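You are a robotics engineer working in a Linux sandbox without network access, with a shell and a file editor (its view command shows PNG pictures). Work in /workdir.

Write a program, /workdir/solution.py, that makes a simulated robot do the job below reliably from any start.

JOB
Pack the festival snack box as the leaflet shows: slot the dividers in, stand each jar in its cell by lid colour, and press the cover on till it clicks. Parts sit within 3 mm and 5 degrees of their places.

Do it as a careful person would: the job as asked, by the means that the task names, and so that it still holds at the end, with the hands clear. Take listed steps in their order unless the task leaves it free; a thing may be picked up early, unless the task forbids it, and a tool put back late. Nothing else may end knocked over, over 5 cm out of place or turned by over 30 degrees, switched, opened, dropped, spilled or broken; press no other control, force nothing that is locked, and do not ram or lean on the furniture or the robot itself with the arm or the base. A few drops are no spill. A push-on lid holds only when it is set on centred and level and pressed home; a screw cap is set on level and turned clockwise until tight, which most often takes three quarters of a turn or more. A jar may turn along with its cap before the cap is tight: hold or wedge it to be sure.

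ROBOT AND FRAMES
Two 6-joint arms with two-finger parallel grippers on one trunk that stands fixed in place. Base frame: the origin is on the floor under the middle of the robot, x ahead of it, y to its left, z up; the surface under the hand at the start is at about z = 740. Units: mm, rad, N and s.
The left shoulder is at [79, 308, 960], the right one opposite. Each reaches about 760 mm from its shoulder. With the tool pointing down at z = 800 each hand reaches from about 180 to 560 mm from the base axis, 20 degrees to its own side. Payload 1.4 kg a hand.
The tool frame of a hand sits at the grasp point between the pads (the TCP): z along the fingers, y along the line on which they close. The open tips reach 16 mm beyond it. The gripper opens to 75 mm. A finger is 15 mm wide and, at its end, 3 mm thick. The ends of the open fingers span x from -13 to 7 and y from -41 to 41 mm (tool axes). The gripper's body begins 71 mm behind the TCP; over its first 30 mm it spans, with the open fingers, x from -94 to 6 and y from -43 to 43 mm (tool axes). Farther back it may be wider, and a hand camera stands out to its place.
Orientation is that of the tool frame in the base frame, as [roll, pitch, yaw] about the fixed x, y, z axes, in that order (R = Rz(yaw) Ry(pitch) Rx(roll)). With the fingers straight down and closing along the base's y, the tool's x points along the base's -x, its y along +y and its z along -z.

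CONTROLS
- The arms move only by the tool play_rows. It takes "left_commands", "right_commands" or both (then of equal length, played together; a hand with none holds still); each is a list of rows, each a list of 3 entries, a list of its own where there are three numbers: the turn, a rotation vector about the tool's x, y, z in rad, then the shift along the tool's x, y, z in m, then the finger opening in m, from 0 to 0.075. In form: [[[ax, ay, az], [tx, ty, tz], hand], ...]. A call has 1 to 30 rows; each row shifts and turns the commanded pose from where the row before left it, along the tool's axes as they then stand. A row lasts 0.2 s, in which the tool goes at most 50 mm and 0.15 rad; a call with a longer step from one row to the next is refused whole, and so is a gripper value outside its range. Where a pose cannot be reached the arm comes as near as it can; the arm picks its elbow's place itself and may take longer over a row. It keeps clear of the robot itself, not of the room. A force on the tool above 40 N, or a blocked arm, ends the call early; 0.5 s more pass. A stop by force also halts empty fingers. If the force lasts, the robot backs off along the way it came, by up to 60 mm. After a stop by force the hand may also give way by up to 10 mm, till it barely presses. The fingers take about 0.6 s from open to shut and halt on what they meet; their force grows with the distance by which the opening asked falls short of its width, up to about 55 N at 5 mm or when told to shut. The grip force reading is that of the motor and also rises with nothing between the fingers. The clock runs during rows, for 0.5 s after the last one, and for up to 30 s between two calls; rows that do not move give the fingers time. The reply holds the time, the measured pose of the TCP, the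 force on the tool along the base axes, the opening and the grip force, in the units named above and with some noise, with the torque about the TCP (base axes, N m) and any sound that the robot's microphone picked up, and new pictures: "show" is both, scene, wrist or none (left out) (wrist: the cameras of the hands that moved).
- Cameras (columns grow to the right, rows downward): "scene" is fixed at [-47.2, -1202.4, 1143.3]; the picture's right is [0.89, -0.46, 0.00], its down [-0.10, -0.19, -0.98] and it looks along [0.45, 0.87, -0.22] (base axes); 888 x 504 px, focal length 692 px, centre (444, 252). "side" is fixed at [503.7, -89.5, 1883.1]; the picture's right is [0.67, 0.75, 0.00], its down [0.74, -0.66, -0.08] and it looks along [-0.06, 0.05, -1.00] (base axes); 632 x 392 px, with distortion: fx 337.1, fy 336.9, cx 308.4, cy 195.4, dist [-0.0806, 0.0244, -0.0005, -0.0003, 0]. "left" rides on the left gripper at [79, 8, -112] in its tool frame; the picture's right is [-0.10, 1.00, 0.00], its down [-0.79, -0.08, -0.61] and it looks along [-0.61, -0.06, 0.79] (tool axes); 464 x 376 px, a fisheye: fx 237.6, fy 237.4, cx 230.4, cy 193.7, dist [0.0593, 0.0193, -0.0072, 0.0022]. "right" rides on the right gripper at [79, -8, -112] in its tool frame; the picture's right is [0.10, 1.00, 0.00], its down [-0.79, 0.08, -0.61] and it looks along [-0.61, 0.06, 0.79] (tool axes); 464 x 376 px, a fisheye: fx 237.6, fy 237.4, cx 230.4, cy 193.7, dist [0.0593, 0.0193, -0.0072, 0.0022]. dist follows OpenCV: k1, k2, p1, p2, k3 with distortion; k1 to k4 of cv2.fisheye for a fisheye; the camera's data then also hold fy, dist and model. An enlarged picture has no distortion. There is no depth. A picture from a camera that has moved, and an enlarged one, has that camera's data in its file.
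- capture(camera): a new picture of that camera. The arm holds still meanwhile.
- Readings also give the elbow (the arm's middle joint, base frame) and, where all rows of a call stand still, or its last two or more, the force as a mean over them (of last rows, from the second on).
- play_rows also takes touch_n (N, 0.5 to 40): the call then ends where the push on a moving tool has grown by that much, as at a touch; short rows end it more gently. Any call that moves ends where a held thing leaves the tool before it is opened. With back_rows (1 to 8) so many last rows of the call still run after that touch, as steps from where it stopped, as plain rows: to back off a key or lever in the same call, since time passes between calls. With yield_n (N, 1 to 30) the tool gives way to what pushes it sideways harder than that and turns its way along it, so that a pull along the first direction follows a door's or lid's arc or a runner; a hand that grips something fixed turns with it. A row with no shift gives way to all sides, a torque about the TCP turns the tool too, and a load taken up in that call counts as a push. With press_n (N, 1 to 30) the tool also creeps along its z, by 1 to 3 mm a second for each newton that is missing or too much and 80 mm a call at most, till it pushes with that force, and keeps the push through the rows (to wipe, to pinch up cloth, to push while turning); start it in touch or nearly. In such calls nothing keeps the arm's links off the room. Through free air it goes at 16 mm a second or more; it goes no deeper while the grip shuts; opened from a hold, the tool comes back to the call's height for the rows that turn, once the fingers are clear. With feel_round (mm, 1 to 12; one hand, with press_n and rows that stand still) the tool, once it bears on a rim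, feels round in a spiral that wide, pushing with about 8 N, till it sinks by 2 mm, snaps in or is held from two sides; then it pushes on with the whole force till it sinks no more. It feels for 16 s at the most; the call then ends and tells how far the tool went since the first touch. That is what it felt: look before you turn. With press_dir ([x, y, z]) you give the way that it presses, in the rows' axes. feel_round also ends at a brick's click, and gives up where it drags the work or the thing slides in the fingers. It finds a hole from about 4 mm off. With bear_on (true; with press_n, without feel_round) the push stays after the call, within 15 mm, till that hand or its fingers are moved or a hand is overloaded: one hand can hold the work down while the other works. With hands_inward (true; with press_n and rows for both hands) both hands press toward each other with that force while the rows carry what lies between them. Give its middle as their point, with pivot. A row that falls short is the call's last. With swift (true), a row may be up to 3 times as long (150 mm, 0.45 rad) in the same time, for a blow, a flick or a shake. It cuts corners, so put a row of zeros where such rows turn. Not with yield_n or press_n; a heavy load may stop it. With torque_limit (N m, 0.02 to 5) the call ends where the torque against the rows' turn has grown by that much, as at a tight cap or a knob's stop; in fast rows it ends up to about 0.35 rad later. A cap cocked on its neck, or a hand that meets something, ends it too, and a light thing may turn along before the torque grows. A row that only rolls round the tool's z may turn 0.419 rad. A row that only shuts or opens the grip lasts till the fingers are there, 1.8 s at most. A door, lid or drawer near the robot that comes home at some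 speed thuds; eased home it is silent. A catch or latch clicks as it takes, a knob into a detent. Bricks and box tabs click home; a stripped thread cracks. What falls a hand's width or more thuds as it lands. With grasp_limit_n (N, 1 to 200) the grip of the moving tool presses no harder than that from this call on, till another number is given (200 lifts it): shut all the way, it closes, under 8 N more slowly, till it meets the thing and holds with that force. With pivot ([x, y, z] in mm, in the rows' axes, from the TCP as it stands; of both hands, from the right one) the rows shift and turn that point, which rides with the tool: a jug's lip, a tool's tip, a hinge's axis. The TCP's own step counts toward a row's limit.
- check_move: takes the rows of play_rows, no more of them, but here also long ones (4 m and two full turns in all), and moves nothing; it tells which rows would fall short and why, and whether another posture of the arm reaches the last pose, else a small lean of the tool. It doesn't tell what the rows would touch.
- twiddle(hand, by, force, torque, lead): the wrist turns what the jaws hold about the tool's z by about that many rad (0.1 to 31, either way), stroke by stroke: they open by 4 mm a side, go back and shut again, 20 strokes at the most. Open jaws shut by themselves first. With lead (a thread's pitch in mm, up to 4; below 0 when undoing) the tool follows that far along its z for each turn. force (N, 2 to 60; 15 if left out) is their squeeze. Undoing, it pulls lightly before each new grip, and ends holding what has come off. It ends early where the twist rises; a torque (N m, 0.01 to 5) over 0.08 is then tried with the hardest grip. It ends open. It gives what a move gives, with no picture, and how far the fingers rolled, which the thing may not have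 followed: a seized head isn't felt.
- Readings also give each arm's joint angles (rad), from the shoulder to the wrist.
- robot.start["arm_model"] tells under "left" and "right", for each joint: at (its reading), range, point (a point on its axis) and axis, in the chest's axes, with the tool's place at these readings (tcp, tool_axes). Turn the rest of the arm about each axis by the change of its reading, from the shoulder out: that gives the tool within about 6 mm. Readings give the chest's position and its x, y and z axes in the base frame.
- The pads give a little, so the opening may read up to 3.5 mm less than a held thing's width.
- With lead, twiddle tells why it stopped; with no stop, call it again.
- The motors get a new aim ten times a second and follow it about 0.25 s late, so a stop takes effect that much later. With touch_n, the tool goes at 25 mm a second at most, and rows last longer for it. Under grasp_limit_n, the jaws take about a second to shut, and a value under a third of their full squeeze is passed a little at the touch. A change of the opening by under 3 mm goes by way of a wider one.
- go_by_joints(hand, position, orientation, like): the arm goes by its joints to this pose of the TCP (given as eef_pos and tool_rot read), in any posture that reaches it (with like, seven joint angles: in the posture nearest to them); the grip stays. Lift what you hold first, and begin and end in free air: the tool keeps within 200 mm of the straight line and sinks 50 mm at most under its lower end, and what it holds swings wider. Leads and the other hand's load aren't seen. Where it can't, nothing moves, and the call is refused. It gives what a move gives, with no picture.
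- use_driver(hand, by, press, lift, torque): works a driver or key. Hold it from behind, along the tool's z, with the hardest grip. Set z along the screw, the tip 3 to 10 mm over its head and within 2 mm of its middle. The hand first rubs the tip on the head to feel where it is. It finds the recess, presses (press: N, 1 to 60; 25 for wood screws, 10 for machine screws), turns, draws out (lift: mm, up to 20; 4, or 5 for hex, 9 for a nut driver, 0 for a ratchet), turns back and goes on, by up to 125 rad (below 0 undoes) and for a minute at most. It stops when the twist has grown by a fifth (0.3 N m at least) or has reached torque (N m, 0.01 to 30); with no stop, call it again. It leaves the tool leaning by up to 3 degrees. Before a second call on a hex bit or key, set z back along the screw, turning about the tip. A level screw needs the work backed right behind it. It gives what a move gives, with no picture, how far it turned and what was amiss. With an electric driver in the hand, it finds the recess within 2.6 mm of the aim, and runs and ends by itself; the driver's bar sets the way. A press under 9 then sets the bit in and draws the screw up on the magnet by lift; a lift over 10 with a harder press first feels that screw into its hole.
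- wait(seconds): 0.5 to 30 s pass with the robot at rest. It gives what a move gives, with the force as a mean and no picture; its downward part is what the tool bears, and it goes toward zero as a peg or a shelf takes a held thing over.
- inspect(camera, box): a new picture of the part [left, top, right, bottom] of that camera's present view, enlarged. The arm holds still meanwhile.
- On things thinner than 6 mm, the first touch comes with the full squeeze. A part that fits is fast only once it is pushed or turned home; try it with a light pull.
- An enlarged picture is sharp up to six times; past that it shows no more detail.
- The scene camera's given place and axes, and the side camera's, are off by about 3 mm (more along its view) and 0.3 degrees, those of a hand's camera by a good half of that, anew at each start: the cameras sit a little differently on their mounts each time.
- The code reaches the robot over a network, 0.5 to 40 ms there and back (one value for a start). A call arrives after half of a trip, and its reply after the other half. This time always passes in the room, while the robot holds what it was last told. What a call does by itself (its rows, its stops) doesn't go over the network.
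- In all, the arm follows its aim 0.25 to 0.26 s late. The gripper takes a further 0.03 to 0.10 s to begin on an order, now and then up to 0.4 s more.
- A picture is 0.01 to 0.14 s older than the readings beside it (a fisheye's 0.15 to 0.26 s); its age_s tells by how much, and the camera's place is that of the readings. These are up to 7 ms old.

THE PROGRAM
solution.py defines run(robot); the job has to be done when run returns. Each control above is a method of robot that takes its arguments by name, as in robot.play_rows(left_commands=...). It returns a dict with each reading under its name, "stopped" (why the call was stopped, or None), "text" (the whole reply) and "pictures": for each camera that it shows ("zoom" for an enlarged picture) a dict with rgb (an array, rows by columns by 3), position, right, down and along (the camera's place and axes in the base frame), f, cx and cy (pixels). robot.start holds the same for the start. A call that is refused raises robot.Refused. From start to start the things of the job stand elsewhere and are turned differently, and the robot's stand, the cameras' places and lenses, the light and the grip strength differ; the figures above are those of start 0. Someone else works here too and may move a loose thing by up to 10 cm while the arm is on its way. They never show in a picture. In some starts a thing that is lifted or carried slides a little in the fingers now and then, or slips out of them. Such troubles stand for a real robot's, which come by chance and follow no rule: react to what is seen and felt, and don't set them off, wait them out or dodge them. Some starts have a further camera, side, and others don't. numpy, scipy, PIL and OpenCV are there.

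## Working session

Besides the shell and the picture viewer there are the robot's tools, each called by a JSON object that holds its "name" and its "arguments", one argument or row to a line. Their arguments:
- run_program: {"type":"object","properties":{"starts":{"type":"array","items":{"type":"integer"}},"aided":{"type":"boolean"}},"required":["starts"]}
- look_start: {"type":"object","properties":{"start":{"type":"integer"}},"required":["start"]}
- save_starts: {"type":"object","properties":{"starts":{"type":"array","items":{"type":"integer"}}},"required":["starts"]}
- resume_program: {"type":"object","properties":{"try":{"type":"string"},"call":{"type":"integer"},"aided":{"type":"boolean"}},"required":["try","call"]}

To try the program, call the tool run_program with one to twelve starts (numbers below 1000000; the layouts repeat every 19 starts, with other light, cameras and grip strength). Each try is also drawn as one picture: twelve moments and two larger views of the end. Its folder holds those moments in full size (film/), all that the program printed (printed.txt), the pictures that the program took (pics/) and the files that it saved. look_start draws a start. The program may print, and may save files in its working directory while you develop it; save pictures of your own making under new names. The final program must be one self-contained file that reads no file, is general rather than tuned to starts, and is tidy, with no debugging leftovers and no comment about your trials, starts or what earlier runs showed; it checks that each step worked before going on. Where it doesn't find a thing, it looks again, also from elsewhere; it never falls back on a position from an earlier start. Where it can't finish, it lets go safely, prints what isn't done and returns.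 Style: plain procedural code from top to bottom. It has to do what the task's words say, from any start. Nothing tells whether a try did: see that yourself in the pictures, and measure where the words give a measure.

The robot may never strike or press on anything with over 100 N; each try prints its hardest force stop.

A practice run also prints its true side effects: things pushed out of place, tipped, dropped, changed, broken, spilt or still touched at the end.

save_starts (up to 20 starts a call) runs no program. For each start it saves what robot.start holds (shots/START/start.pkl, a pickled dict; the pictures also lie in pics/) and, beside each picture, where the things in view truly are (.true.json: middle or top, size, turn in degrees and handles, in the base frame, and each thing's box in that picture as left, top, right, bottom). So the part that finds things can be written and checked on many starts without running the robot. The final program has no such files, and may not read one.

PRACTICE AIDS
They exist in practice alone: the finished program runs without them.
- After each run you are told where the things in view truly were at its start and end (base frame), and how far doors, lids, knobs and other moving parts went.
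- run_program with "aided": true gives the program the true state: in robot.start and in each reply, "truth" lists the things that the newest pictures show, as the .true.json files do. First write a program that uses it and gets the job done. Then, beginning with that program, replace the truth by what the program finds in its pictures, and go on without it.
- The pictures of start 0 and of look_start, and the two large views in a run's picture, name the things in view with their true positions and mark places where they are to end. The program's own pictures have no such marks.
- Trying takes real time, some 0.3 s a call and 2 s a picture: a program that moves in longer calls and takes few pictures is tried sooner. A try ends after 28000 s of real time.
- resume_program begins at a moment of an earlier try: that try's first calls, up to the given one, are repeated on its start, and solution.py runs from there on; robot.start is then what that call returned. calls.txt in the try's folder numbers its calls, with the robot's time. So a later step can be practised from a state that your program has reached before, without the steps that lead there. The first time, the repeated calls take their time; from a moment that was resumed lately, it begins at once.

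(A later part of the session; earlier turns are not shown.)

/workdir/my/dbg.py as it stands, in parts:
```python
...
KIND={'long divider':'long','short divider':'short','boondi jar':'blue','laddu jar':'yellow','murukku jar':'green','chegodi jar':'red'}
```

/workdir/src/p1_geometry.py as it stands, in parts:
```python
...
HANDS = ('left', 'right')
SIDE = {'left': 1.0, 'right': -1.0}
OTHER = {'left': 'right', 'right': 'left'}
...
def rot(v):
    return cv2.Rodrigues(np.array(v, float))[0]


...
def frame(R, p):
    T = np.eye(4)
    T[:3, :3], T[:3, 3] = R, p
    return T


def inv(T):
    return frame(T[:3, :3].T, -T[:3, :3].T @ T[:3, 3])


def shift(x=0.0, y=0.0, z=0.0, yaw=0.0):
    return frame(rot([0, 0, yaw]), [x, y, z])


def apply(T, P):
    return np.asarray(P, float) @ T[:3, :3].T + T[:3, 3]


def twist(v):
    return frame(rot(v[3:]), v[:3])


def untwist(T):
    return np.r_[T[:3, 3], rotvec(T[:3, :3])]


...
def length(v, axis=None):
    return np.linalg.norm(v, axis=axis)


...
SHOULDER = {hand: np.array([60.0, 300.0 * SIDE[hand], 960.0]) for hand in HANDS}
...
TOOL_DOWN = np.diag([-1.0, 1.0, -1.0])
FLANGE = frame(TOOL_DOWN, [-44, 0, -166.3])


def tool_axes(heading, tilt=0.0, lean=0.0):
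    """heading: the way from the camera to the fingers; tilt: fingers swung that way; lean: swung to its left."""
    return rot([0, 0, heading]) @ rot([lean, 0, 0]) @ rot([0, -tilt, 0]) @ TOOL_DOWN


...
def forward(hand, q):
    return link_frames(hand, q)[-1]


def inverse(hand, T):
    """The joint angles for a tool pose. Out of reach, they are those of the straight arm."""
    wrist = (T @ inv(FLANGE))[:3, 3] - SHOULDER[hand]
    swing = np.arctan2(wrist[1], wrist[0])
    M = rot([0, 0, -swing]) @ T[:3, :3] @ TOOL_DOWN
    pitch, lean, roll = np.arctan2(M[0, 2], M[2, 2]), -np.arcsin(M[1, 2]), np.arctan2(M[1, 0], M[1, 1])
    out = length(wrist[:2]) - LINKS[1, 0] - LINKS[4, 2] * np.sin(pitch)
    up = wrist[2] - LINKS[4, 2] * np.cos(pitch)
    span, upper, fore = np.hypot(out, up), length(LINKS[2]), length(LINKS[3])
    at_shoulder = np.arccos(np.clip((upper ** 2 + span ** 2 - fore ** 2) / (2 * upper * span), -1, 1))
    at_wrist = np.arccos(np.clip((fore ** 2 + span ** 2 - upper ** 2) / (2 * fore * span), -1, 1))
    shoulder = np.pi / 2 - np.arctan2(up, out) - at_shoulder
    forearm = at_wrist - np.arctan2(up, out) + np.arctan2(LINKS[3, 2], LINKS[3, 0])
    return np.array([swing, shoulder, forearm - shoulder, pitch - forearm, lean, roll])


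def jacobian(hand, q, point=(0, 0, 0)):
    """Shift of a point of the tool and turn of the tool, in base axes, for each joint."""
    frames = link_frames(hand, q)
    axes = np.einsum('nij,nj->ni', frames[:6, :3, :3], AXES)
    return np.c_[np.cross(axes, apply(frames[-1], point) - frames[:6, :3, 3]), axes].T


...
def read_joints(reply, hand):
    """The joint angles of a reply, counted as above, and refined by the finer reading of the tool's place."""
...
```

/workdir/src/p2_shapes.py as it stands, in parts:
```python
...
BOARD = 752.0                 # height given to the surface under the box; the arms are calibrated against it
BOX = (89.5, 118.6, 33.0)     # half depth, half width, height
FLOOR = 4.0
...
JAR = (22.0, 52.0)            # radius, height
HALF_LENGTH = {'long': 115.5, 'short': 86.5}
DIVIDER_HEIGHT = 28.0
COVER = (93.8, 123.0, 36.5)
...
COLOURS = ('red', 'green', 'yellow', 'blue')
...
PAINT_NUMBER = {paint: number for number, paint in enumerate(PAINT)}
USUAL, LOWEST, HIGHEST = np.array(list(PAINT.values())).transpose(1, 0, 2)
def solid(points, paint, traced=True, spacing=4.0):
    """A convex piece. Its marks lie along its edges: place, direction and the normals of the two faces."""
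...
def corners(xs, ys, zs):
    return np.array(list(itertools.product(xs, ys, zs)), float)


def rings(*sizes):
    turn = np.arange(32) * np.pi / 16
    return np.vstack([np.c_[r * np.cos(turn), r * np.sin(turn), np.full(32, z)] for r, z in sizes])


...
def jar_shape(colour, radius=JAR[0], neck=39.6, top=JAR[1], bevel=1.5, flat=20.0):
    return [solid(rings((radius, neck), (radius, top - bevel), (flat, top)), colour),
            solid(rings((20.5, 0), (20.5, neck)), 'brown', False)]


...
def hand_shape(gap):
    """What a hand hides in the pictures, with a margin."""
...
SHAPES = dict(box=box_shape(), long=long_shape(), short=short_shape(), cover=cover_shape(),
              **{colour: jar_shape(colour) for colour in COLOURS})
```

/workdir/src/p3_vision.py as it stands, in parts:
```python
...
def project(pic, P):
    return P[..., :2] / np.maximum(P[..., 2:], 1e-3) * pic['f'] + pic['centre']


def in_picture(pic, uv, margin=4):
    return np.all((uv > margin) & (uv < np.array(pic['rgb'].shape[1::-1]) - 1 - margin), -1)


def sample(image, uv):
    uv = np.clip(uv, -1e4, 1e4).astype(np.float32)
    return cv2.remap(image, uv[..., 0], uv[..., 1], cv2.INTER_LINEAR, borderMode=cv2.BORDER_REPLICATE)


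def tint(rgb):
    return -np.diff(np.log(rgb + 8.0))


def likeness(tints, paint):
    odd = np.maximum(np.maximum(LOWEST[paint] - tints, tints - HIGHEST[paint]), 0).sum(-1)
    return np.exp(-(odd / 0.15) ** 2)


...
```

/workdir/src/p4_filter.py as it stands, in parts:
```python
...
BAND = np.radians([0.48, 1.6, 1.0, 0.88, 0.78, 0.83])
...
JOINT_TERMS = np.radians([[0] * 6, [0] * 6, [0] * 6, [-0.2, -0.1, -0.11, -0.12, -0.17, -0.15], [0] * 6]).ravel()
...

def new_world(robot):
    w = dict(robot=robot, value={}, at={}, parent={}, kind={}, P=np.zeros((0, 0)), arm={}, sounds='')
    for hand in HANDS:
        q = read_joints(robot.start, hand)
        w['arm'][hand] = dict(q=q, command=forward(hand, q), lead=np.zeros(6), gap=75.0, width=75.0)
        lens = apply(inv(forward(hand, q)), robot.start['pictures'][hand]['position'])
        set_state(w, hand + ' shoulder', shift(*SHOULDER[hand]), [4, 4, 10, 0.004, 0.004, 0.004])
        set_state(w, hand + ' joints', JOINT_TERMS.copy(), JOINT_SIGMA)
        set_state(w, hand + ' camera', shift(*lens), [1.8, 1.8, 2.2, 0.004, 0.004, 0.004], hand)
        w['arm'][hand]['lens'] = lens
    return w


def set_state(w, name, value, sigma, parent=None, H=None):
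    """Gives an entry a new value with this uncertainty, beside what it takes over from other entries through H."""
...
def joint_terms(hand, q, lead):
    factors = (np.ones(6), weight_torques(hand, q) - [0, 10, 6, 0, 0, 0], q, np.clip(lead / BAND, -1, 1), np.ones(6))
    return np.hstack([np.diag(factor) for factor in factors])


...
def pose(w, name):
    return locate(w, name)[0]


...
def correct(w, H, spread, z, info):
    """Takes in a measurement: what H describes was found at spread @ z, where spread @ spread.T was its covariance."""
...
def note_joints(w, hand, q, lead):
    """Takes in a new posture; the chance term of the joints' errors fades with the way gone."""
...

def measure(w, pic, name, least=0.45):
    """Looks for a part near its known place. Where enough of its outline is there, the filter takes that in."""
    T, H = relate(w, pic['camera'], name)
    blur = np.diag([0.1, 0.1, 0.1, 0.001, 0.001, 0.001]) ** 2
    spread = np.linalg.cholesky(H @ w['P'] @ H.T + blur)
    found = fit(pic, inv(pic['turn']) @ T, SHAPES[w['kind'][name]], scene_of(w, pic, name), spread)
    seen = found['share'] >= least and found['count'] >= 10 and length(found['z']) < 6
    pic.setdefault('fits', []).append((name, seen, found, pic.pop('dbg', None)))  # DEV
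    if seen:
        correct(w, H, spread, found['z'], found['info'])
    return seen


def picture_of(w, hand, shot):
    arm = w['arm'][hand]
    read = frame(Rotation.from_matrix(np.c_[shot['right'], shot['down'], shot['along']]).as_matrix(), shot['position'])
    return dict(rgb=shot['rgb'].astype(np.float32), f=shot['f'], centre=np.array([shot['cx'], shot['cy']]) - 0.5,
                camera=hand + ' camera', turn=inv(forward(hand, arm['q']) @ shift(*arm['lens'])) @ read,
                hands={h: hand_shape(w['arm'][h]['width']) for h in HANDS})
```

```bash
cd /workdir && python3 - <<'EOF'
s=open('src/p1_geometry.py').read()
s=s.replace('''    """The joint angles for a tool pose. Out of reach, they are those of the straight arm."""''','''    """The joint angles for a tool pose. A pose out of reach is drawn in toward the shoulder."""''')
s=s.replace("    span, upper, fore =","    out = min(out, np.sqrt(max(LONGEST_SPAN ** 2 - up ** 2, 0)))\n    span, upper, fore =")
s=s.replace("FLANGE = frame(TOOL_DOWN, [-44, 0, -166.3])\n","""FLANGE = frame(TOOL_DOWN, [-44, 0, -166.3])
LONGEST_SPAN = 513.5
JOINT_RANGE = np.radians([[-100, -60, -60, -82, -80, -112], [100, 100, 65, -7, 80, 112]])
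""")
open('src/p1_geometry.py','w').write(s)
s=open('src/p2_shapes.py').read()
s=s.replace("""              **{colour: jar_shape(colour) for colour in COLOURS})
""","""              **{colour: jar_shape(colour) for colour in COLOURS})
# The room that each kind takes up, and the points of its underside.
BULK = {kind: [solid(corners((-x, x), (-y, y), (0, z)), 'board', False)] for kind, (x, y, z) in dict(
    box=BOX, cover=COVER, **{kind: (end, 1.5, DIVIDER_HEIGHT) for kind, end in HALF_LENGTH.items()}).items()}
BULK.update({colour: [solid(rings((JAR[0], 0), JAR)[::2], 'board', False)] for colour in COLOURS})
BULK['cover'].append(SHAPES['cover'][0])
FEET = {kind: bulk[0]['points'][bulk[0]['points'][:, 2] == 0] for kind, bulk in BULK.items()}
""")
open('src/p2_shapes.py','w').write(s)
s=open('src/p4_filter.py').read()
s=s.replace("arm={}, sounds='')","arm={}, sounds='', packed={}, walls=[])")
s=s.replace("""        w['arm'][hand] = dict(q=q, command=forward(hand, q), lead=np.zeros(6), gap=75.0, width=75.0)
        lens = apply(inv(forward(hand, q)), robot.start['pictures'][hand]['position'])
""","""        lens = inv(forward(hand, q)) @ camera_frame(robot.start['pictures'][hand])
        w['arm'][hand] = dict(q=q, command=forward(hand, q), lead=np.zeros(6), gap=75.0, width=75.0, lens=lens, holds=None)
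""").replace("shift(*lens), [1.8","lens, [1.8").replace("        w['arm'][hand]['lens'] = lens\n","")
s=s.replace("def new_world(","""def camera_frame(shot):
    return frame(Rotation.from_matrix(np.c_[shot['right'], shot['down'], shot['along']]).as_matrix(), shot['position'])


def new_world(""")
s=s[:s.index("def picture_of")]+'''def picture_of(w, hand, shot):
    arm = w['arm'][hand]
    return dict(rgb=shot['rgb'].astype(np.float32), f=shot['f'], centre=np.array([shot['cx'], shot['cy']]) - 0.5,
                camera=hand + ' camera', turn=inv(forward(hand, arm['q']) @ arm['lens']) @ camera_frame(shot),
                hands={h: hand_shape(w['arm'][h]['width']) for h in HANDS}, seen=set(), missed=set())


def look(w, hand, toward=None, half=150):
    """Takes a picture with a hand's camera and measures every known part in it."""
    whole = w['robot'].start['pictures'][hand]
    middle = np.array([whole['cx'], 0])
    if toward is not None:
        ray = apply(inv(pose(w, hand + ' camera')), toward)
        middle = [whole['cx'], whole['cy']] + whole['f'] * np.arccos(ray[2] / length(ray)) * ray[:2] / (length(ray[:2]) + 1e-9)
    u, v = np.clip(middle, half, np.array(whole['rgb'].shape[1::-1]) - half).astype(int).tolist()
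    reply = w['robot'].inspect(camera=hand, box=[u - half, v - half, u + half, v + half])
    pic = picture_of(w, hand, reply['pictures']['zoom'])
    measure_all(w, pic)
    return pic


def measure_all(w, pic):
    eye = pose(w, pic['camera'])[:3, 3]
    for name in sorted(w['kind'], key=lambda name: (name != 'box', length(pose(w, name)[:3, 3] - eye))):
        measure(w, pic, name, 0.6 if w['kind'][name] in COLOURS else 0.42)


'''
s=s.replace("""    if seen:
        correct(w, H, spread, found['z'], found['info'])
    return seen""","""    if seen:
        correct(w, H, spread, found['z'], found['info'])
        pic['seen'].add(name)
    elif found['marks'] >= 20:
        pic['missed'].add(name)
    return seen""").replace("def measure(w, pic, name, least=0.45):","def measure(w, pic, name, share, count=10):").replace("found['share'] >= least and found['count'] >= 10","found['share'] >= share and found['count'] >= count")
open('src/p4_filter.py','w').write(s)
EOF
cat > src/p5_motion.py <<'EOF'
# ---------------------------------------------------------------- moving

SAG = np.radians([0, -0.25, -0.15, 0, 0, 0])
STIFFNESS = np.array([80, 80, 80, 10, 10, 10]) * 1000.0
CRUISE = BOARD + 135


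def joints_for(w, hand, T, rough=False):
    """The joint readings at which the tool truly is at T."""
    true = inverse(hand, shift(*SHOULDER[hand]) @ inv(w['value'][hand + ' shoulder']) @ T)
    errors = w['value'][hand + ' joints']
    return true - (errors[:6] if rough else joint_terms(hand, true - errors[:6], np.zeros(6)) @ errors)


def note_reply(w, hand, reply):
    arm = w['arm'][hand]
    q = read_joints(reply, hand)
    note_joints(w, hand, q, inverse(hand, arm['command']) - SAG - q)
    arm.update(width=reply[hand + '_width'], force=np.array(reply[hand + '_force']))
    w['sounds'] += ' '.join(line for line in reply['text'].splitlines() if 'click' in line)


def reset_command(w, hand):
    """After a stop the commanded pose is not known; this sets it to where the tool is."""
    arm = w['arm'][hand]
    arm['command'] = forward(hand, arm['q'])
    try:
        note_reply(w, hand, w['robot'].go_by_joints(
            hand=hand, position=arm['command'][:3, 3].tolist(),
            orientation=Rotation.from_matrix(arm['command'][:3, :3]).as_euler('xyz').tolist()))
    except w['robot'].Refused:
        pass


def play(w, hand, aims):
    """Commands these joint angles in turn. False if the robot stopped short."""
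    arm, rows = w['arm'][hand], []
    for aim in aims:
        goal = forward(hand, aim + SAG)
        way = untwist(inv(arm['command']) @ goal)
        for left in range(int(max(length(way[:3]) / 48, length(way[3:]) / 0.145)) + 1, 0, -1):
            step = (untwist(inv(arm['command']) @ goal) / left / [1000, 1000, 1000, 1, 1, 1]).round(4)
            arm['command'] = arm['command'] @ frame(rot(step[3:]), step[:3] * 1000)
            rows.append([step[3:].tolist(), step[:3].tolist(), arm['gap'] / 1000])
    for first in range(0, len(rows), 30):
        reply = w['robot'].play_rows(**{hand + '_commands': rows[first:first + 30]})
        note_reply(w, hand, reply)
        if reply['stopped'] or 'out of reach' in reply['text']:
            reset_command(w, hand)
            return False
    return True


def set_gap(w, hand, gap):
    arm = w['arm'][hand]
    arm['gap'] = gap
    play(w, hand, [inverse(hand, arm['command']) - SAG] * 2)


def move(w, hand, goal, straight=True, speed=30.0, wiggle=0.0):
    """Eases the tool to the goal, each joint led by what its friction takes. speed: mm a row at the most."""
    here, q = pose(w, hand), w['arm'][hand]['q']
    way = untwist(inv(here) @ goal)
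    count = int(1.5 * max(length(way[:3]) / speed, length(way[3:]) / 0.13)) + 3
    share = np.linspace(0, 1, count + 1)[:, None]
    share = share ** 2 * (3 - 2 * share)
    if straight:
        path = np.array([joints_for(w, hand, here @ twist(way * s)) for s in share])
        path += (q - path[0]) * (1 - share)
    else:
        path = q + (joints_for(w, hand, goal) - q) * share
    lead = np.tanh(np.diff(path, axis=0) / np.diff(share, axis=0) / 0.003) * (BAND - JOINT_TERMS[18:24])
    if wiggle:
        lead[:, 3:] = np.outer((-1) ** np.arange(count), wiggle * BAND[3:])
        lead[-1, 3:] = 0
    return play(w, hand, path[1:] + lead)


def misfit(T, goal, points):
    """How far the points lie from where they would be at the goal: sideways, and in height."""
    miss = apply(T, points) - apply(goal, points)
    return length(miss[:, :2], 1).max(), np.abs(miss[:, 2]).max()


def settle(w, hand, goal, points, within):
    """Brings these points of the tool to the goal: a fading to and fro of the command frees the sticking joints."""
    arm = w['arm'][hand]
    for _ in range(5):
        here = pose(w, hand)
        sideways, height = misfit(here, goal, points)
        if sideways < within and height < within + 1.5:
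            return True
        if sideways > 5 or height > 5:
            move(w, hand, goal)
            continue
        free = np.array([1, 1, -1, 1, 1, 1] if sideways > 3 or height > within + 1.0 else [1, 0, 0, 1, 1, 1])
        q = joints_for(w, hand, here)
        step = joints_for(w, hand, goal) - q
        if not free.all():
            J = np.vstack([jacobian(hand, q, point)[:3] * [[1], [1], [0.3]] for point in points]) / np.sqrt(len(points))
            J = np.vstack([J, 20 * jacobian(hand, q)[3:]])
            step = np.linalg.lstsq(J * free, J @ step, rcond=1e-6)[0]
        swings = np.linspace(2.2, 1.0, 10) * (-1) ** np.arange(10)
        play(w, hand, [q] + [q + step + swing * BAND * free for swing in swings] + [q + step])
    return False


def hand_points(w, hand, gap):
    """Points on the fingers, the gripper's body and the camera, in the tool's frame."""
    points = [corners((-94, -44, 6), (-58, -20, 20, 58), (-71, -110)),
              w['arm'][hand]['lens'][:3, 3] + corners((-16, 0, 16), (-16, 16), (-16, 0, 16))]
    for z in (16, 8, 0, -10, -20, -32, -45, -60):
        back, thick = -2 - 0.75 * (16 - z), 3.5 + 0.35 * (16 - z)
        points += [corners((back, (back + 7) / 2, 7), (s * gap / 2, s * (gap / 2 + thick)), (z,)) for s in (-1, 1)]
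    return np.vstack(points)


def obstacles(w, without=None):
    """The planes that bound each thing standing about, the board and the leaflet too."""
    return [np.array([[0, 0, 1, -BOARD]])] + w['walls'] + [
        piece['planes'] @ inv(w['value'][name]) for name, kind in w['kind'].items()
        if name != without and w['parent'][name] is None for piece in BULK[kind]]


def clearance(points, things):
    planes = np.vstack(things)
    firsts = np.cumsum([0] + [len(thing) for thing in things[:-1]])
    return np.maximum.reduceat(points @ planes[:, :3].T + planes[:, 3], firsts, axis=1).min()


def raised(T, height):
    return shift(z=max(height - T[2, 3], 0)) @ T


def rest_pose(hand):
    return frame(tool_axes(0.9 * SIDE[hand]), SHOULDER[hand] + [130, 200 * SIDE[hand], 20])


def travel(w, hand, goal):
    """Takes the hand to the goal over the top of everything."""
    here = pose(w, hand)
    if length((here - goal)[:2, 3]) > 25 or length(untwist(inv(here) @ goal)[3:]) > 0.2:
        if here[2, 3] < CRUISE - 15:
            move(w, hand, raised(here, CRUISE))
        for _ in range(3):
            if move(w, hand, raised(goal, CRUISE), straight=False, speed=40):
                break
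        if goal[2, 3] > CRUISE - 3:
            return
    move(w, hand, goal)


def park(w, hand):
    if length((pose(w, hand) - rest_pose(hand))[:3, 3]) > 40:
        travel(w, hand, rest_pose(hand))


def strain(w, hand, T):
    """How awkward a pose is for the arm; infinite out of reach."""
    q = joints_for(w, hand, T, rough=True)
    if np.any(q < JOINT_RANGE[0]) or np.any(q > JOINT_RANGE[1]):
        return np.inf
    return (max(-0.6 - q[2], 0) / 0.3) ** 2 + q[4] ** 2 + 0.1 * q[5] ** 2


def view_pose(w, hand, point, distance, turn=0.0, tilt=0.0):
    """The steepest pose from which the hand's camera sees the point past the fingers, or None."""
    heading = np.arctan2(*(point - SHOULDER[hand])[1::-1]) + turn
    for tilt in np.arange(tilt, 0.95, 0.05):
        R = tool_axes(heading, tilt)
        T = frame(R, point - R @ (w['arm'][hand]['lens'][:3, 3] + distance * np.array([-0.31, 0, 0.95])))
        T = raised(T, BOARD + 110)
        if strain(w, hand, T) < 1.5 and clearance(apply(T, hand_points(w, hand, 75)), obstacles(w)) > 25:
            return T
    return None


def view(w, hand, point, distance, turn=0.0, tilt=0.0):
    """Goes and looks at a point. Gives the picture, or None if the hand has no view of it."""
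    goal = view_pose(w, hand, np.array(point), distance, turn, tilt)
    if goal is None:
        return None
    park(w, OTHER[hand])
    w['arm'][hand]['gap'] = 75.0
    travel(w, hand, goal)
    return look(w, hand)


EOF
cat > src/p6_find.py <<'EOF'
# ---------------------------------------------------------------- finding the parts

GRID = 2.0
GRID_X, GRID_Y = np.arange(150, 870, GRID), np.arange(-700, 800, GRID)
# Seen from above, each kind is a patch: its height, its half sizes, and the step in which its turn is tried.
PATCH = dict(box=(15, 84, 113, 0.1), cover=(2, 92, 122, 0.035), long=(28, 115, 1.5, 0.025), short=(16, 86, 5, 0.06),
             **{colour: (49, 21, 21, np.pi) for colour in COLOURS})


def evidence(pic, kind):
    """How much each pixel looks like a part of this kind."""
    rgb = cv2.GaussianBlur(pic['rgb'], (0, 0), 0.8)
    tints = tint(rgb)
    if kind in ('long', 'cover'):
        level = np.log(rgb.min(2) + 8) if kind == 'long' else np.ascontiguousarray(tints[..., 1])
        ridge = np.tanh(cv2.morphologyEx(level, cv2.MORPH_TOPHAT, np.ones((11, 11))) / 0.2)
        return ridge * likeness(tints, PAINT_NUMBER['bright' if kind == 'long' else 'gold'])
    paint = PAINT_NUMBER['gold' if kind == 'box' else kind]
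    return likeness(tints, paint) * np.clip(tints @ USUAL[paint] / (USUAL[paint] @ USUAL[paint]) / 0.6, 0, 1)


def stencil(kind, yaw):
    """Weights that reward evidence on the kind's patch and punish it just around."""
    _, half_x, half_y, _ = PATCH[kind]
    size = int(np.hypot(half_x, half_y) / GRID) + 6
    x, y = np.mgrid[-size:size + 1, -size:size + 1] * GRID
    beyond = np.maximum(np.abs(x * np.cos(yaw) + y * np.sin(yaw)) - half_x, np.abs(y * np.cos(yaw) - x * np.sin(yaw)) - half_y)
    if kind in COLOURS:
        beyond = np.hypot(x, y) - half_x
    if kind == 'cover':
        beyond = np.abs(beyond) - 2.5
    on, around = beyond < 0.5, (beyond > 4) & (beyond < 10)
    return (on / on.sum() - 0.8 * around / around.sum()).astype(np.float32)


def candidates(w, pic, kind):
    """Poses at which a part of this kind may stand, the likeliest first."""
    height, half_x, half_y, step = PATCH[kind]
    ground = np.stack(np.meshgrid(GRID_X, GRID_Y, [BOARD + height], indexing='ij'), -1)[:, :, 0]
    uv = project(pic, apply(inv(pose(w, pic['camera']) @ pic['turn']), ground))
    chart = sample(evidence(pic, kind).astype(np.float32), uv) * in_picture(pic, uv)
    best, best_yaw = np.full(chart.shape, -1.0), np.zeros(chart.shape)
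    for yaw in np.arange(-np.pi / 2, np.pi / 2, step):
        match = cv2.filter2D(chart, -1, stencil(kind, yaw), borderType=cv2.BORDER_CONSTANT)
        best_yaw[match > best] = yaw
        best = np.maximum(best, match)
    found = []
    while best.max() > 0.2 and len(found) < 8:
        at = np.unravel_index(best.argmax(), best.shape)
        found.append(shift(*ground[at][:2], BOARD, best_yaw[at]))
        near = np.abs(apply(inv(found[-1]), ground))
        best[(near[..., 0] < 1.5 * half_x) & (near[..., 1] < half_y + 12)] = -1
    return found


def overlaps(w, kind, T):
    """Whether a part at T would stand in a known one."""
    core = apply(T, np.vstack([FEET[kind] * share + [0, 0, 10] for share in (0, 0.2, 0.4, 0.6)]))
    return any(clearance(core, [BULK[other][0]['planes'] @ inv(pose(w, name))]) < 5 for name, other in w['kind'].items())


def missing(w):
    return [name for name in w['wanted'] if name not in w['kind']]


def discover(w, pic):
    """Looks in a picture for the parts whose places are not known."""
    for kind in dict.fromkeys(w['wanted'][name] for name in missing(w)):
        for T in candidates(w, pic, kind):
            names = [name for name in missing(w) if w['wanted'][name] == kind]
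            if not names or overlaps(w, kind, T) or length(T[:3, 3] - pose(w, pic['camera'])[:3, 3]) > (800 if kind == 'box' else 480):
                continue
            sigma, share, count = dict(box=([15, 15, 0, 0, 0, 0.08], 0.5, 150), cover=([4, 4, 0, 0, 0, 0.03], 0.5, 130),
                                       long=([8, 2, 0, 0, 0, 0.02], 0.55, 70), short=([6, 4, 0, 0, 0, 0.04], 0.65, 45)
                                       ).get(kind, ([3, 3, 0, 0, 0, 0], 0.8, 24))
            set_state(w, names[0], T, sigma)
            w['kind'][names[0]] = kind
            if not measure(w, pic, names[0], share, count):
                del w['kind'][names[0]]


def nearer_hand(point):
    return min(HANDS, key=lambda hand: length(point - SHOULDER[hand]))


def search(w, points, distance=330.0):
    """Looks at these points, and then again from other sides, until every wanted part is found."""
    for turn, tilt in ((0, 0), (0.6, 0.2), (-0.6, 0.1)):
        for point in points:
            if not missing(w):
                return True
            pic = view(w, nearer_hand(point), point, distance, turn, tilt)
            if pic:
                discover(w, pic)
    return not missing(w)


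def find_box(w):
    """Finds the box and calibrates both arms on it."""
    w['wanted'] = {'box': 'box'}
    if not search(w, [np.array([x, y, BOARD]) for x in (520, 380, 640) for y in (80, -120, 280, -320)], 450):
        return False
    for hand in HANDS:
        for distance, turn, tilt in ((330, 0, 0.1), (230, 0.7 * SIDE[hand], 0), (230, -0.6 * SIDE[hand], 0)):
            view(w, hand, pose(w, 'box')[:3, 3], distance, turn, tilt)
    return True


def find_parts(w, plan):
    kinds = ['long'] * 2 + ['short'] * 3 + ['cover'] + [colour for row in plan for colour in row]
    w['wanted'].update({f'{kind} {kinds[:i].count(kind) + 1}': kind for i, kind in enumerate(kinds)})
    around = [(-90, -230), (-90, -370), (70, -350), (70, -210), (-160, 1), (-140, 270), (0, 270), (0, 0), (-60, 430), (0, -500)]
    return search(w, [apply(pose(w, 'box'), [x, y, 0]) for x, y in around])


def read_leaflet(w):
    w['walls'] = [np.array([[-0.866, 0, 0.5, 110], [0, -1, 0, -95], [0, 1, 0, -330], [0, 0, 1, -270]]) @ inv(pose(w, 'box'))]
    return [['blue', 'yellow', 'green', 'red'], ['green', 'red', 'red', 'green'], ['red', 'green', 'yellow', 'blue']]


EOF
cat > src/p7_plan.py <<'EOF'
# ---------------------------------------------------------------- choosing a grasp

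PAD = np.array([0.0, 0.0, 8.0])       # the point between the pads that is put on a part, in the tool's frame
GRIP_HEIGHT = dict(long=20.5, short=20.5, cover=56.5, **dict.fromkeys(COLOURS, 44.5))
GRIP_WIDTH = dict(long=3.0, short=3.0, cover=30.0, **dict.fromkeys(COLOURS, 44.0))
OPEN_GAP = dict(long=22.0, short=22.0, cover=60.0, **dict.fromkeys(COLOURS, 58.0))
RELEASE_GAP = dict(long=18.0, short=18.0, cover=60.0, **dict.fromkeys(COLOURS, 52.0))


def grip_frame(kind, heading, tilt, along=0.0, lean=0.0):
    """The tool's pose in the frame of the part that it holds."""
    R = tool_axes(heading, tilt, lean)
    return frame(R, [along, 0, GRIP_HEIGHT[kind]] - R @ PAD)


def pose_cost(w, hand, T, points, things):
    cost = max(strain(w, hand, T), strain(w, hand, shift(z=38) @ T))
    if cost == np.inf:
        return cost
    room = clearance(apply(T, points), things)
    return cost + (max(7 - room, 0) / 3) ** 2 if room > -1 else np.inf


def plan_transfer(w, name, source, goal, hands=HANDS):
    """The easiest way to take a part from source to goal: cost, hand, the tool's pose at each end."""
    kind, things = w['kind'][name], obstacles(w, name)
    best = (np.inf, None, None, None)
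    turns = np.arange(24) * np.pi / 12
    if kind in COLOURS:
        grips = [(0, tilt, 0, 0) for tilt in np.arange(0, 0.95, 0.1)]
        turns_at_source = turns_at_goal = turns
    else:
        turns_at_source = turns_at_goal = (0, np.pi)
        if kind == 'cover':
            grips = itertools.product(turns[:12], np.arange(0, 0.75, 0.1), (0,), (0,))
        else:
            alongs = (-72, -44, -20, 20, 44, 72) if kind == 'long' else (-52, 0, 52)
            grips = itertools.product((0,), np.arange(-0.4, 0.85, 0.1), alongs, (0, -0.05, 0.05))
    for hand, (heading, tilt, along, lean) in itertools.product(hands, grips):
        cost = 2 * tilt ** 2 + (along / 60) ** 2 + (along > 0) + 3 * (tilt < -0.05) + 60 * abs(lean)
        ends = []
        for T, turns, gap in ((goal, turns_at_goal, RELEASE_GAP[kind]), (source, turns_at_source, OPEN_GAP[kind])):
            if cost < best[0]:
                points = hand_points(w, hand, gap)
                poses = [T @ shift(yaw=turn) @ grip_frame(kind, heading, tilt, along, lean) for turn in turns]
                costs = [pose_cost(w, hand, tool, points, things) for tool in poses]
                cost += min(costs)
                ends.append(poses[np.argmin(costs)])
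        if cost < best[0]:
            best = (cost, hand, ends[1], ends[0])
    return best


EOF
cat > my/plantest.py <<'EOF'
exec(open('/workdir/my/dbg.py').read())
def true_world(s):
    start=pickle.load(open(f'shots/{s}/start.pkl','rb'))
    w=new_world(types.SimpleNamespace(start=start));tr={}
    for f in glob.glob(f'shots/{s}/**/*.true.json',recursive=True):
        J=json.load(open(f));J=J if isinstance(J,list) else J['things']
        for t in J:
            if t['name'] in KIND: tr[tuple(t['centre'])]=t
    X0=min(k[0] for k,t in tr.items() if t['name']=='long divider')+175;Y0=[k[1] for k,t in tr.items() if t['name']=='long divider'][0]
    for n,k,T in [('box','box',shift(X0,Y0,BOARD)),('cover 1','cover',shift(X0+13,Y0+290,BOARD))]+[(f"{KIND[t['name']]} {i}",KIND[t['name']],shift(c[0],c[1],BOARD,np.pi/2)) for i,(c,t) in enumerate(tr.items())]:
        set_state(w,n,T,[0]*6);w['kind'][n]=k
    return w
def descr(w,h,T):
    return f"h{np.degrees(np.arctan2(-T[0,1],T[1,1])):.0f}/e{np.degrees(joints_for(w,h,T)[2]):.0f}"
if __name__=='__main__':
  for s in map(int,sys.argv[1:]):
    w=true_world(s);plan=read_leaflet(w);B=pose(w,'box');t0=time.time();out=[]
    goals=[('long',shift(x,0,FLOOR,np.pi/2)) for x in (29,-29)]+[('short',shift(0,y,FLOOR)) for y in (-58,0,58)]+[(c,shift(58-58*i,87-58*j,FLOOR)) for i,r in enumerate(plan) for j,c in enumerate(r)]+[('cover',shift(z=23))]
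    for k,G in goals:
        P=[(plan_transfer(w,n,pose(w,n),B@G),n) for n in w['kind'] if w['kind'][n]==k and n not in w['packed']]
        if not P: continue
        (c,h,a,b),n=min(P,key=lambda p:p[0][0])
        w['value'][n]=B@G;w['packed'][n]=G
        out.append(f"{k[:2]} -" if h is None else f"{k[:2]} {h[0]} c{c:.1f} t{np.degrees(np.arcsin(-a[2,0])):.0f} {descr(w,h,a)} {descr(w,h,b)}"+(f" a{apply(inv(B@G)@b,PAD)[0]:.0f} l{b[2,1]:.2f}" if k in HALF_LENGTH else ''))
    print(s,B[:2,3],round(time.time()-t0),' | '.join(out))
EOF
python3 my/plantest.py 0 1 3 7
```

```text
0 [567.   0.] 6 lo - | lo - | sh - | sh - | sh - | bl r c3.9 t52 h75/e-9 h30/e-47 | ye r c2.0 t46 h15/e-24 h30/e-38 | gr r c1.8 t46 h-15/e-31 h30/e-23 | re r c1.4 t34 h-0/e-7 h30/e-37 | gr r c2.3 t46 h-60/e9 h30/e-29 | re l c1.4 t34 h-60/e-32 h-60/e-29 | re r c1.0 t29 h-30/e29 h30/e-34 | gr r c0.7 t23 h15/e2 h30/e-34 | re r c1.5 t40 h-0/e-26 h45/e-18 | gr r c1.0 t23 h15/e32 h45/e-39 | ye r c0.5 t17 h-0/e26 h45/e-35 | co l c0.9 t34 h-30/e-4 h-30/e-31
1 [567. 150.] 6 lo - | lo - | sh - | sh - | sh - | bl l c2.9 t46 h-60/e-43 h30/e-11 | ye l c1.8 t40 h-45/e-25 h30/e-28 | gr l c2.1 t40 h-75/e-2 h-60/e-37 | re r c2.5 t52 h-0/e-35 h45/e-39 | gr l c0.4 t17 h-30/e-33 h-0/e-27 | re l c0.5 t17 h-45/e-15 h-45/e-35 | re r c2.3 t46 h15/e-27 h45/e-43 | gr r c1.6 t40 h30/e-7 h30/e-34 | re l c3.1 t52 h-45/e-36 h60/e4 | gr r c2.6 t46 h-45/e17 h45/e-40 | ye r c1.5 t40 h30/e-25 h45/e-29 | co l c0.4 t23 h-0/e-29 h-0/e-27
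3 [467.   0.] 5 lo - | lo - | sh - | sh - | sh - | bl r c1.7 t34 h45/e38 h45/e-37 | ye r c0.9 t29 h15/e-1 h30/e-31 | gr r c0.6 t23 h-15/e-11 h45/e-28 | re r c0.4 t17 h-0/e9 h45/e-28 | gr r c0.9 t29 h30/e30 h45/e-26 | re r c0.4 t17 h30/e45 h45/e-34 | re r c0.1 t11 h-30/e54 h45/e-28 | gr r c0.0 t6 h15/e31 h45/e-26 | re r c0.4 t17 h-0/e-33 h45/e-32 | gr r c0.1 t11 h-15/e12 h45/e-24 | ye r c0.0 t6 h-0/e46 h45/e-18 | co l c0.2 t17 h-15/e8 h-15/e-29
7 [517. 200.] 6 lo - | lo - | sh - | sh - | sh - | bl l c1.2 t34 h-45/e-25 h-0/e3 | ye l c0.7 t23 h-60/e-29 h-45/e-24 | gr l c0.7 t23 h-30/e-3 h-45/e-28 | re l c0.8 t23 h-45/e17 h-45/e-36 | gr l c0.0 t6 h-45/e-31 h-0/e-25 | re l c1.5 t34 h-60/e-35 h30/e12 | re l c1.8 t40 h-30/e-32 h-60/e11 | gr r c1.6 t40 h45/e3 h45/e-29 | re - | gr l c2.5 t46 h-60/e-36 h45/e28 | ye l c1.1 t29 h-30/e-27 h-45/e22 | co l c0.2 t17 h-0/e-27 h-0/e-11
```

```bash
cd /workdir && python3 - <<'EOF'
s=open('src/p2_shapes.py').read()
a=s.index("# The room that each kind")
s=s[:a]+"""# The block that each kind fills, the corners of its underside, and the pieces of it that a hand must keep off.
BLOCK = {kind: solid(corners((-x, x), (-y, y), (0, z)), 'board', False) for kind, (x, y, z) in dict(
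    box=BOX, cover=COVER, **{kind: (end, 1.5, DIVIDER_HEIGHT) for kind, end in HALF_LENGTH.items()}).items()}
BLOCK.update(dict.fromkeys(COLOURS, solid(rings((JAR[0], 0), JAR)[::2], 'board', False)))
FEET = {kind: block['points'][block['points'][:, 2] == 0] for kind, block in BLOCK.items()}
BULK = {kind: [block] for kind, block in BLOCK.items()}
BULK.update(cover=[BLOCK['cover'], SHAPES['cover'][0]],
            box=[piece for piece in SHAPES['box'] if piece['paint'] == PAINT_NUMBER['maroon']])


"""
open('src/p2_shapes.py','w').write(s)
s=open('src/p6_find.py').read()
s=s.replace("BULK[other][0]","BLOCK[other]")
open('src/p6_find.py','w').write(s)
EOF
python3 my/plantest.py 0 1 3 7 6 12 | cut -c1-260
```

```text
0 [567.   0.] 5 lo - | lo l c1.8 t34 h-90/e6 h-90/e-38 a20 l0.00 | sh l c2.4 t34 h-90/e3 h-0/e-34 a-52 l0.00 | sh l c1.5 t34 h-90/e19 h-0/e-35 a-0 l0.00 | sh l c1.1 t29 h-90/e29 h-0/e-29 a-0 l0.00 | bl r c3.8 t52 h75/e-9 h45/e-49 | ye r c1.6 t46 h15/e-24 h30/e
1 [567. 150.] 6 lo l c7.1 t34 h-90/e32 h-90/e-53 a20 l0.05 | lo l c0.6 t-0 h-90/e4 h90/e-32 a-20 l0.00 | sh l c0.7 t23 h90/e29 h-0/e-33 a0 l0.00 | sh l c0.5 t17 h90/e17 h-0/e-35 a0 l0.00 | sh l c0.4 t17 h90/e6 h-0/e-27 a0 l0.00 | bl l c2.6 t46 h-60/e-43 h-45/e
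3 [467.   0.] 4 lo r c0.7 t17 h90/e26 h90/e-37 a-20 l0.00 | lo r c0.3 t6 h90/e6 h90/e-26 a-20 l0.00 | sh l c1.0 t23 h-90/e38 h-0/e-36 a-0 l0.00 | sh l c0.5 t11 h-90/e55 h-0/e-36 a-0 l0.00 | sh l c0.3 t6 h-90/e46 h-0/e-30 a-0 l0.00 | bl r c1.4 t34 h45/e38 h45/e
7 [517. 200.] 3 lo l c0.5 t6 h-90/e36 h-90/e-34 a20 l0.00 | lo l c0.4 t-0 h-90/e25 h-90/e-9 a20 l0.00 | sh l c0.2 t11 h90/e30 h-0/e-24 a0 l0.00 | sh l c0.1 t6 h90/e18 h-0/e-28 a-0 l0.00 | sh l c0.1 t6 h90/e9 h-0/e-24 a-0 l0.00 | bl l c1.1 t34 h-45/e-25 h-45/e-
6 [567.  50.] 4 lo l c8.6 t40 h-90/e32 h-90/e-52 a72 l0.05 | lo l c1.3 t29 h-90/e9 h-90/e-35 a20 l0.00 | sh l c1.7 t34 h90/e9 h-0/e-38 a-0 l0.00 | sh l c1.1 t29 h90/e20 h-0/e-31 a-0 l0.00 | sh l c0.8 t23 h90/e30 h-0/e-29 a0 l0.00 | bl - | ye l c2.9 t52 h-60/e-
12 [517.  50.] 5 lo l c1.6 t29 h-90/e32 h-90/e-40 a20 l0.00 | lo l c0.4 t6 h-90/e5 h-90/e-33 a20 l0.00 | sh l c1.1 t23 h90/e43 h-0/e-39 a0 l0.00 | sh l c0.6 t17 h90/e34 h-0/e-32 a0 l0.00 | sh l c0.4 t11 h90/e25 h-0/e-30 a0 l0.00 | bl r c3.5 t52 h60/e30 h45/e-3
```

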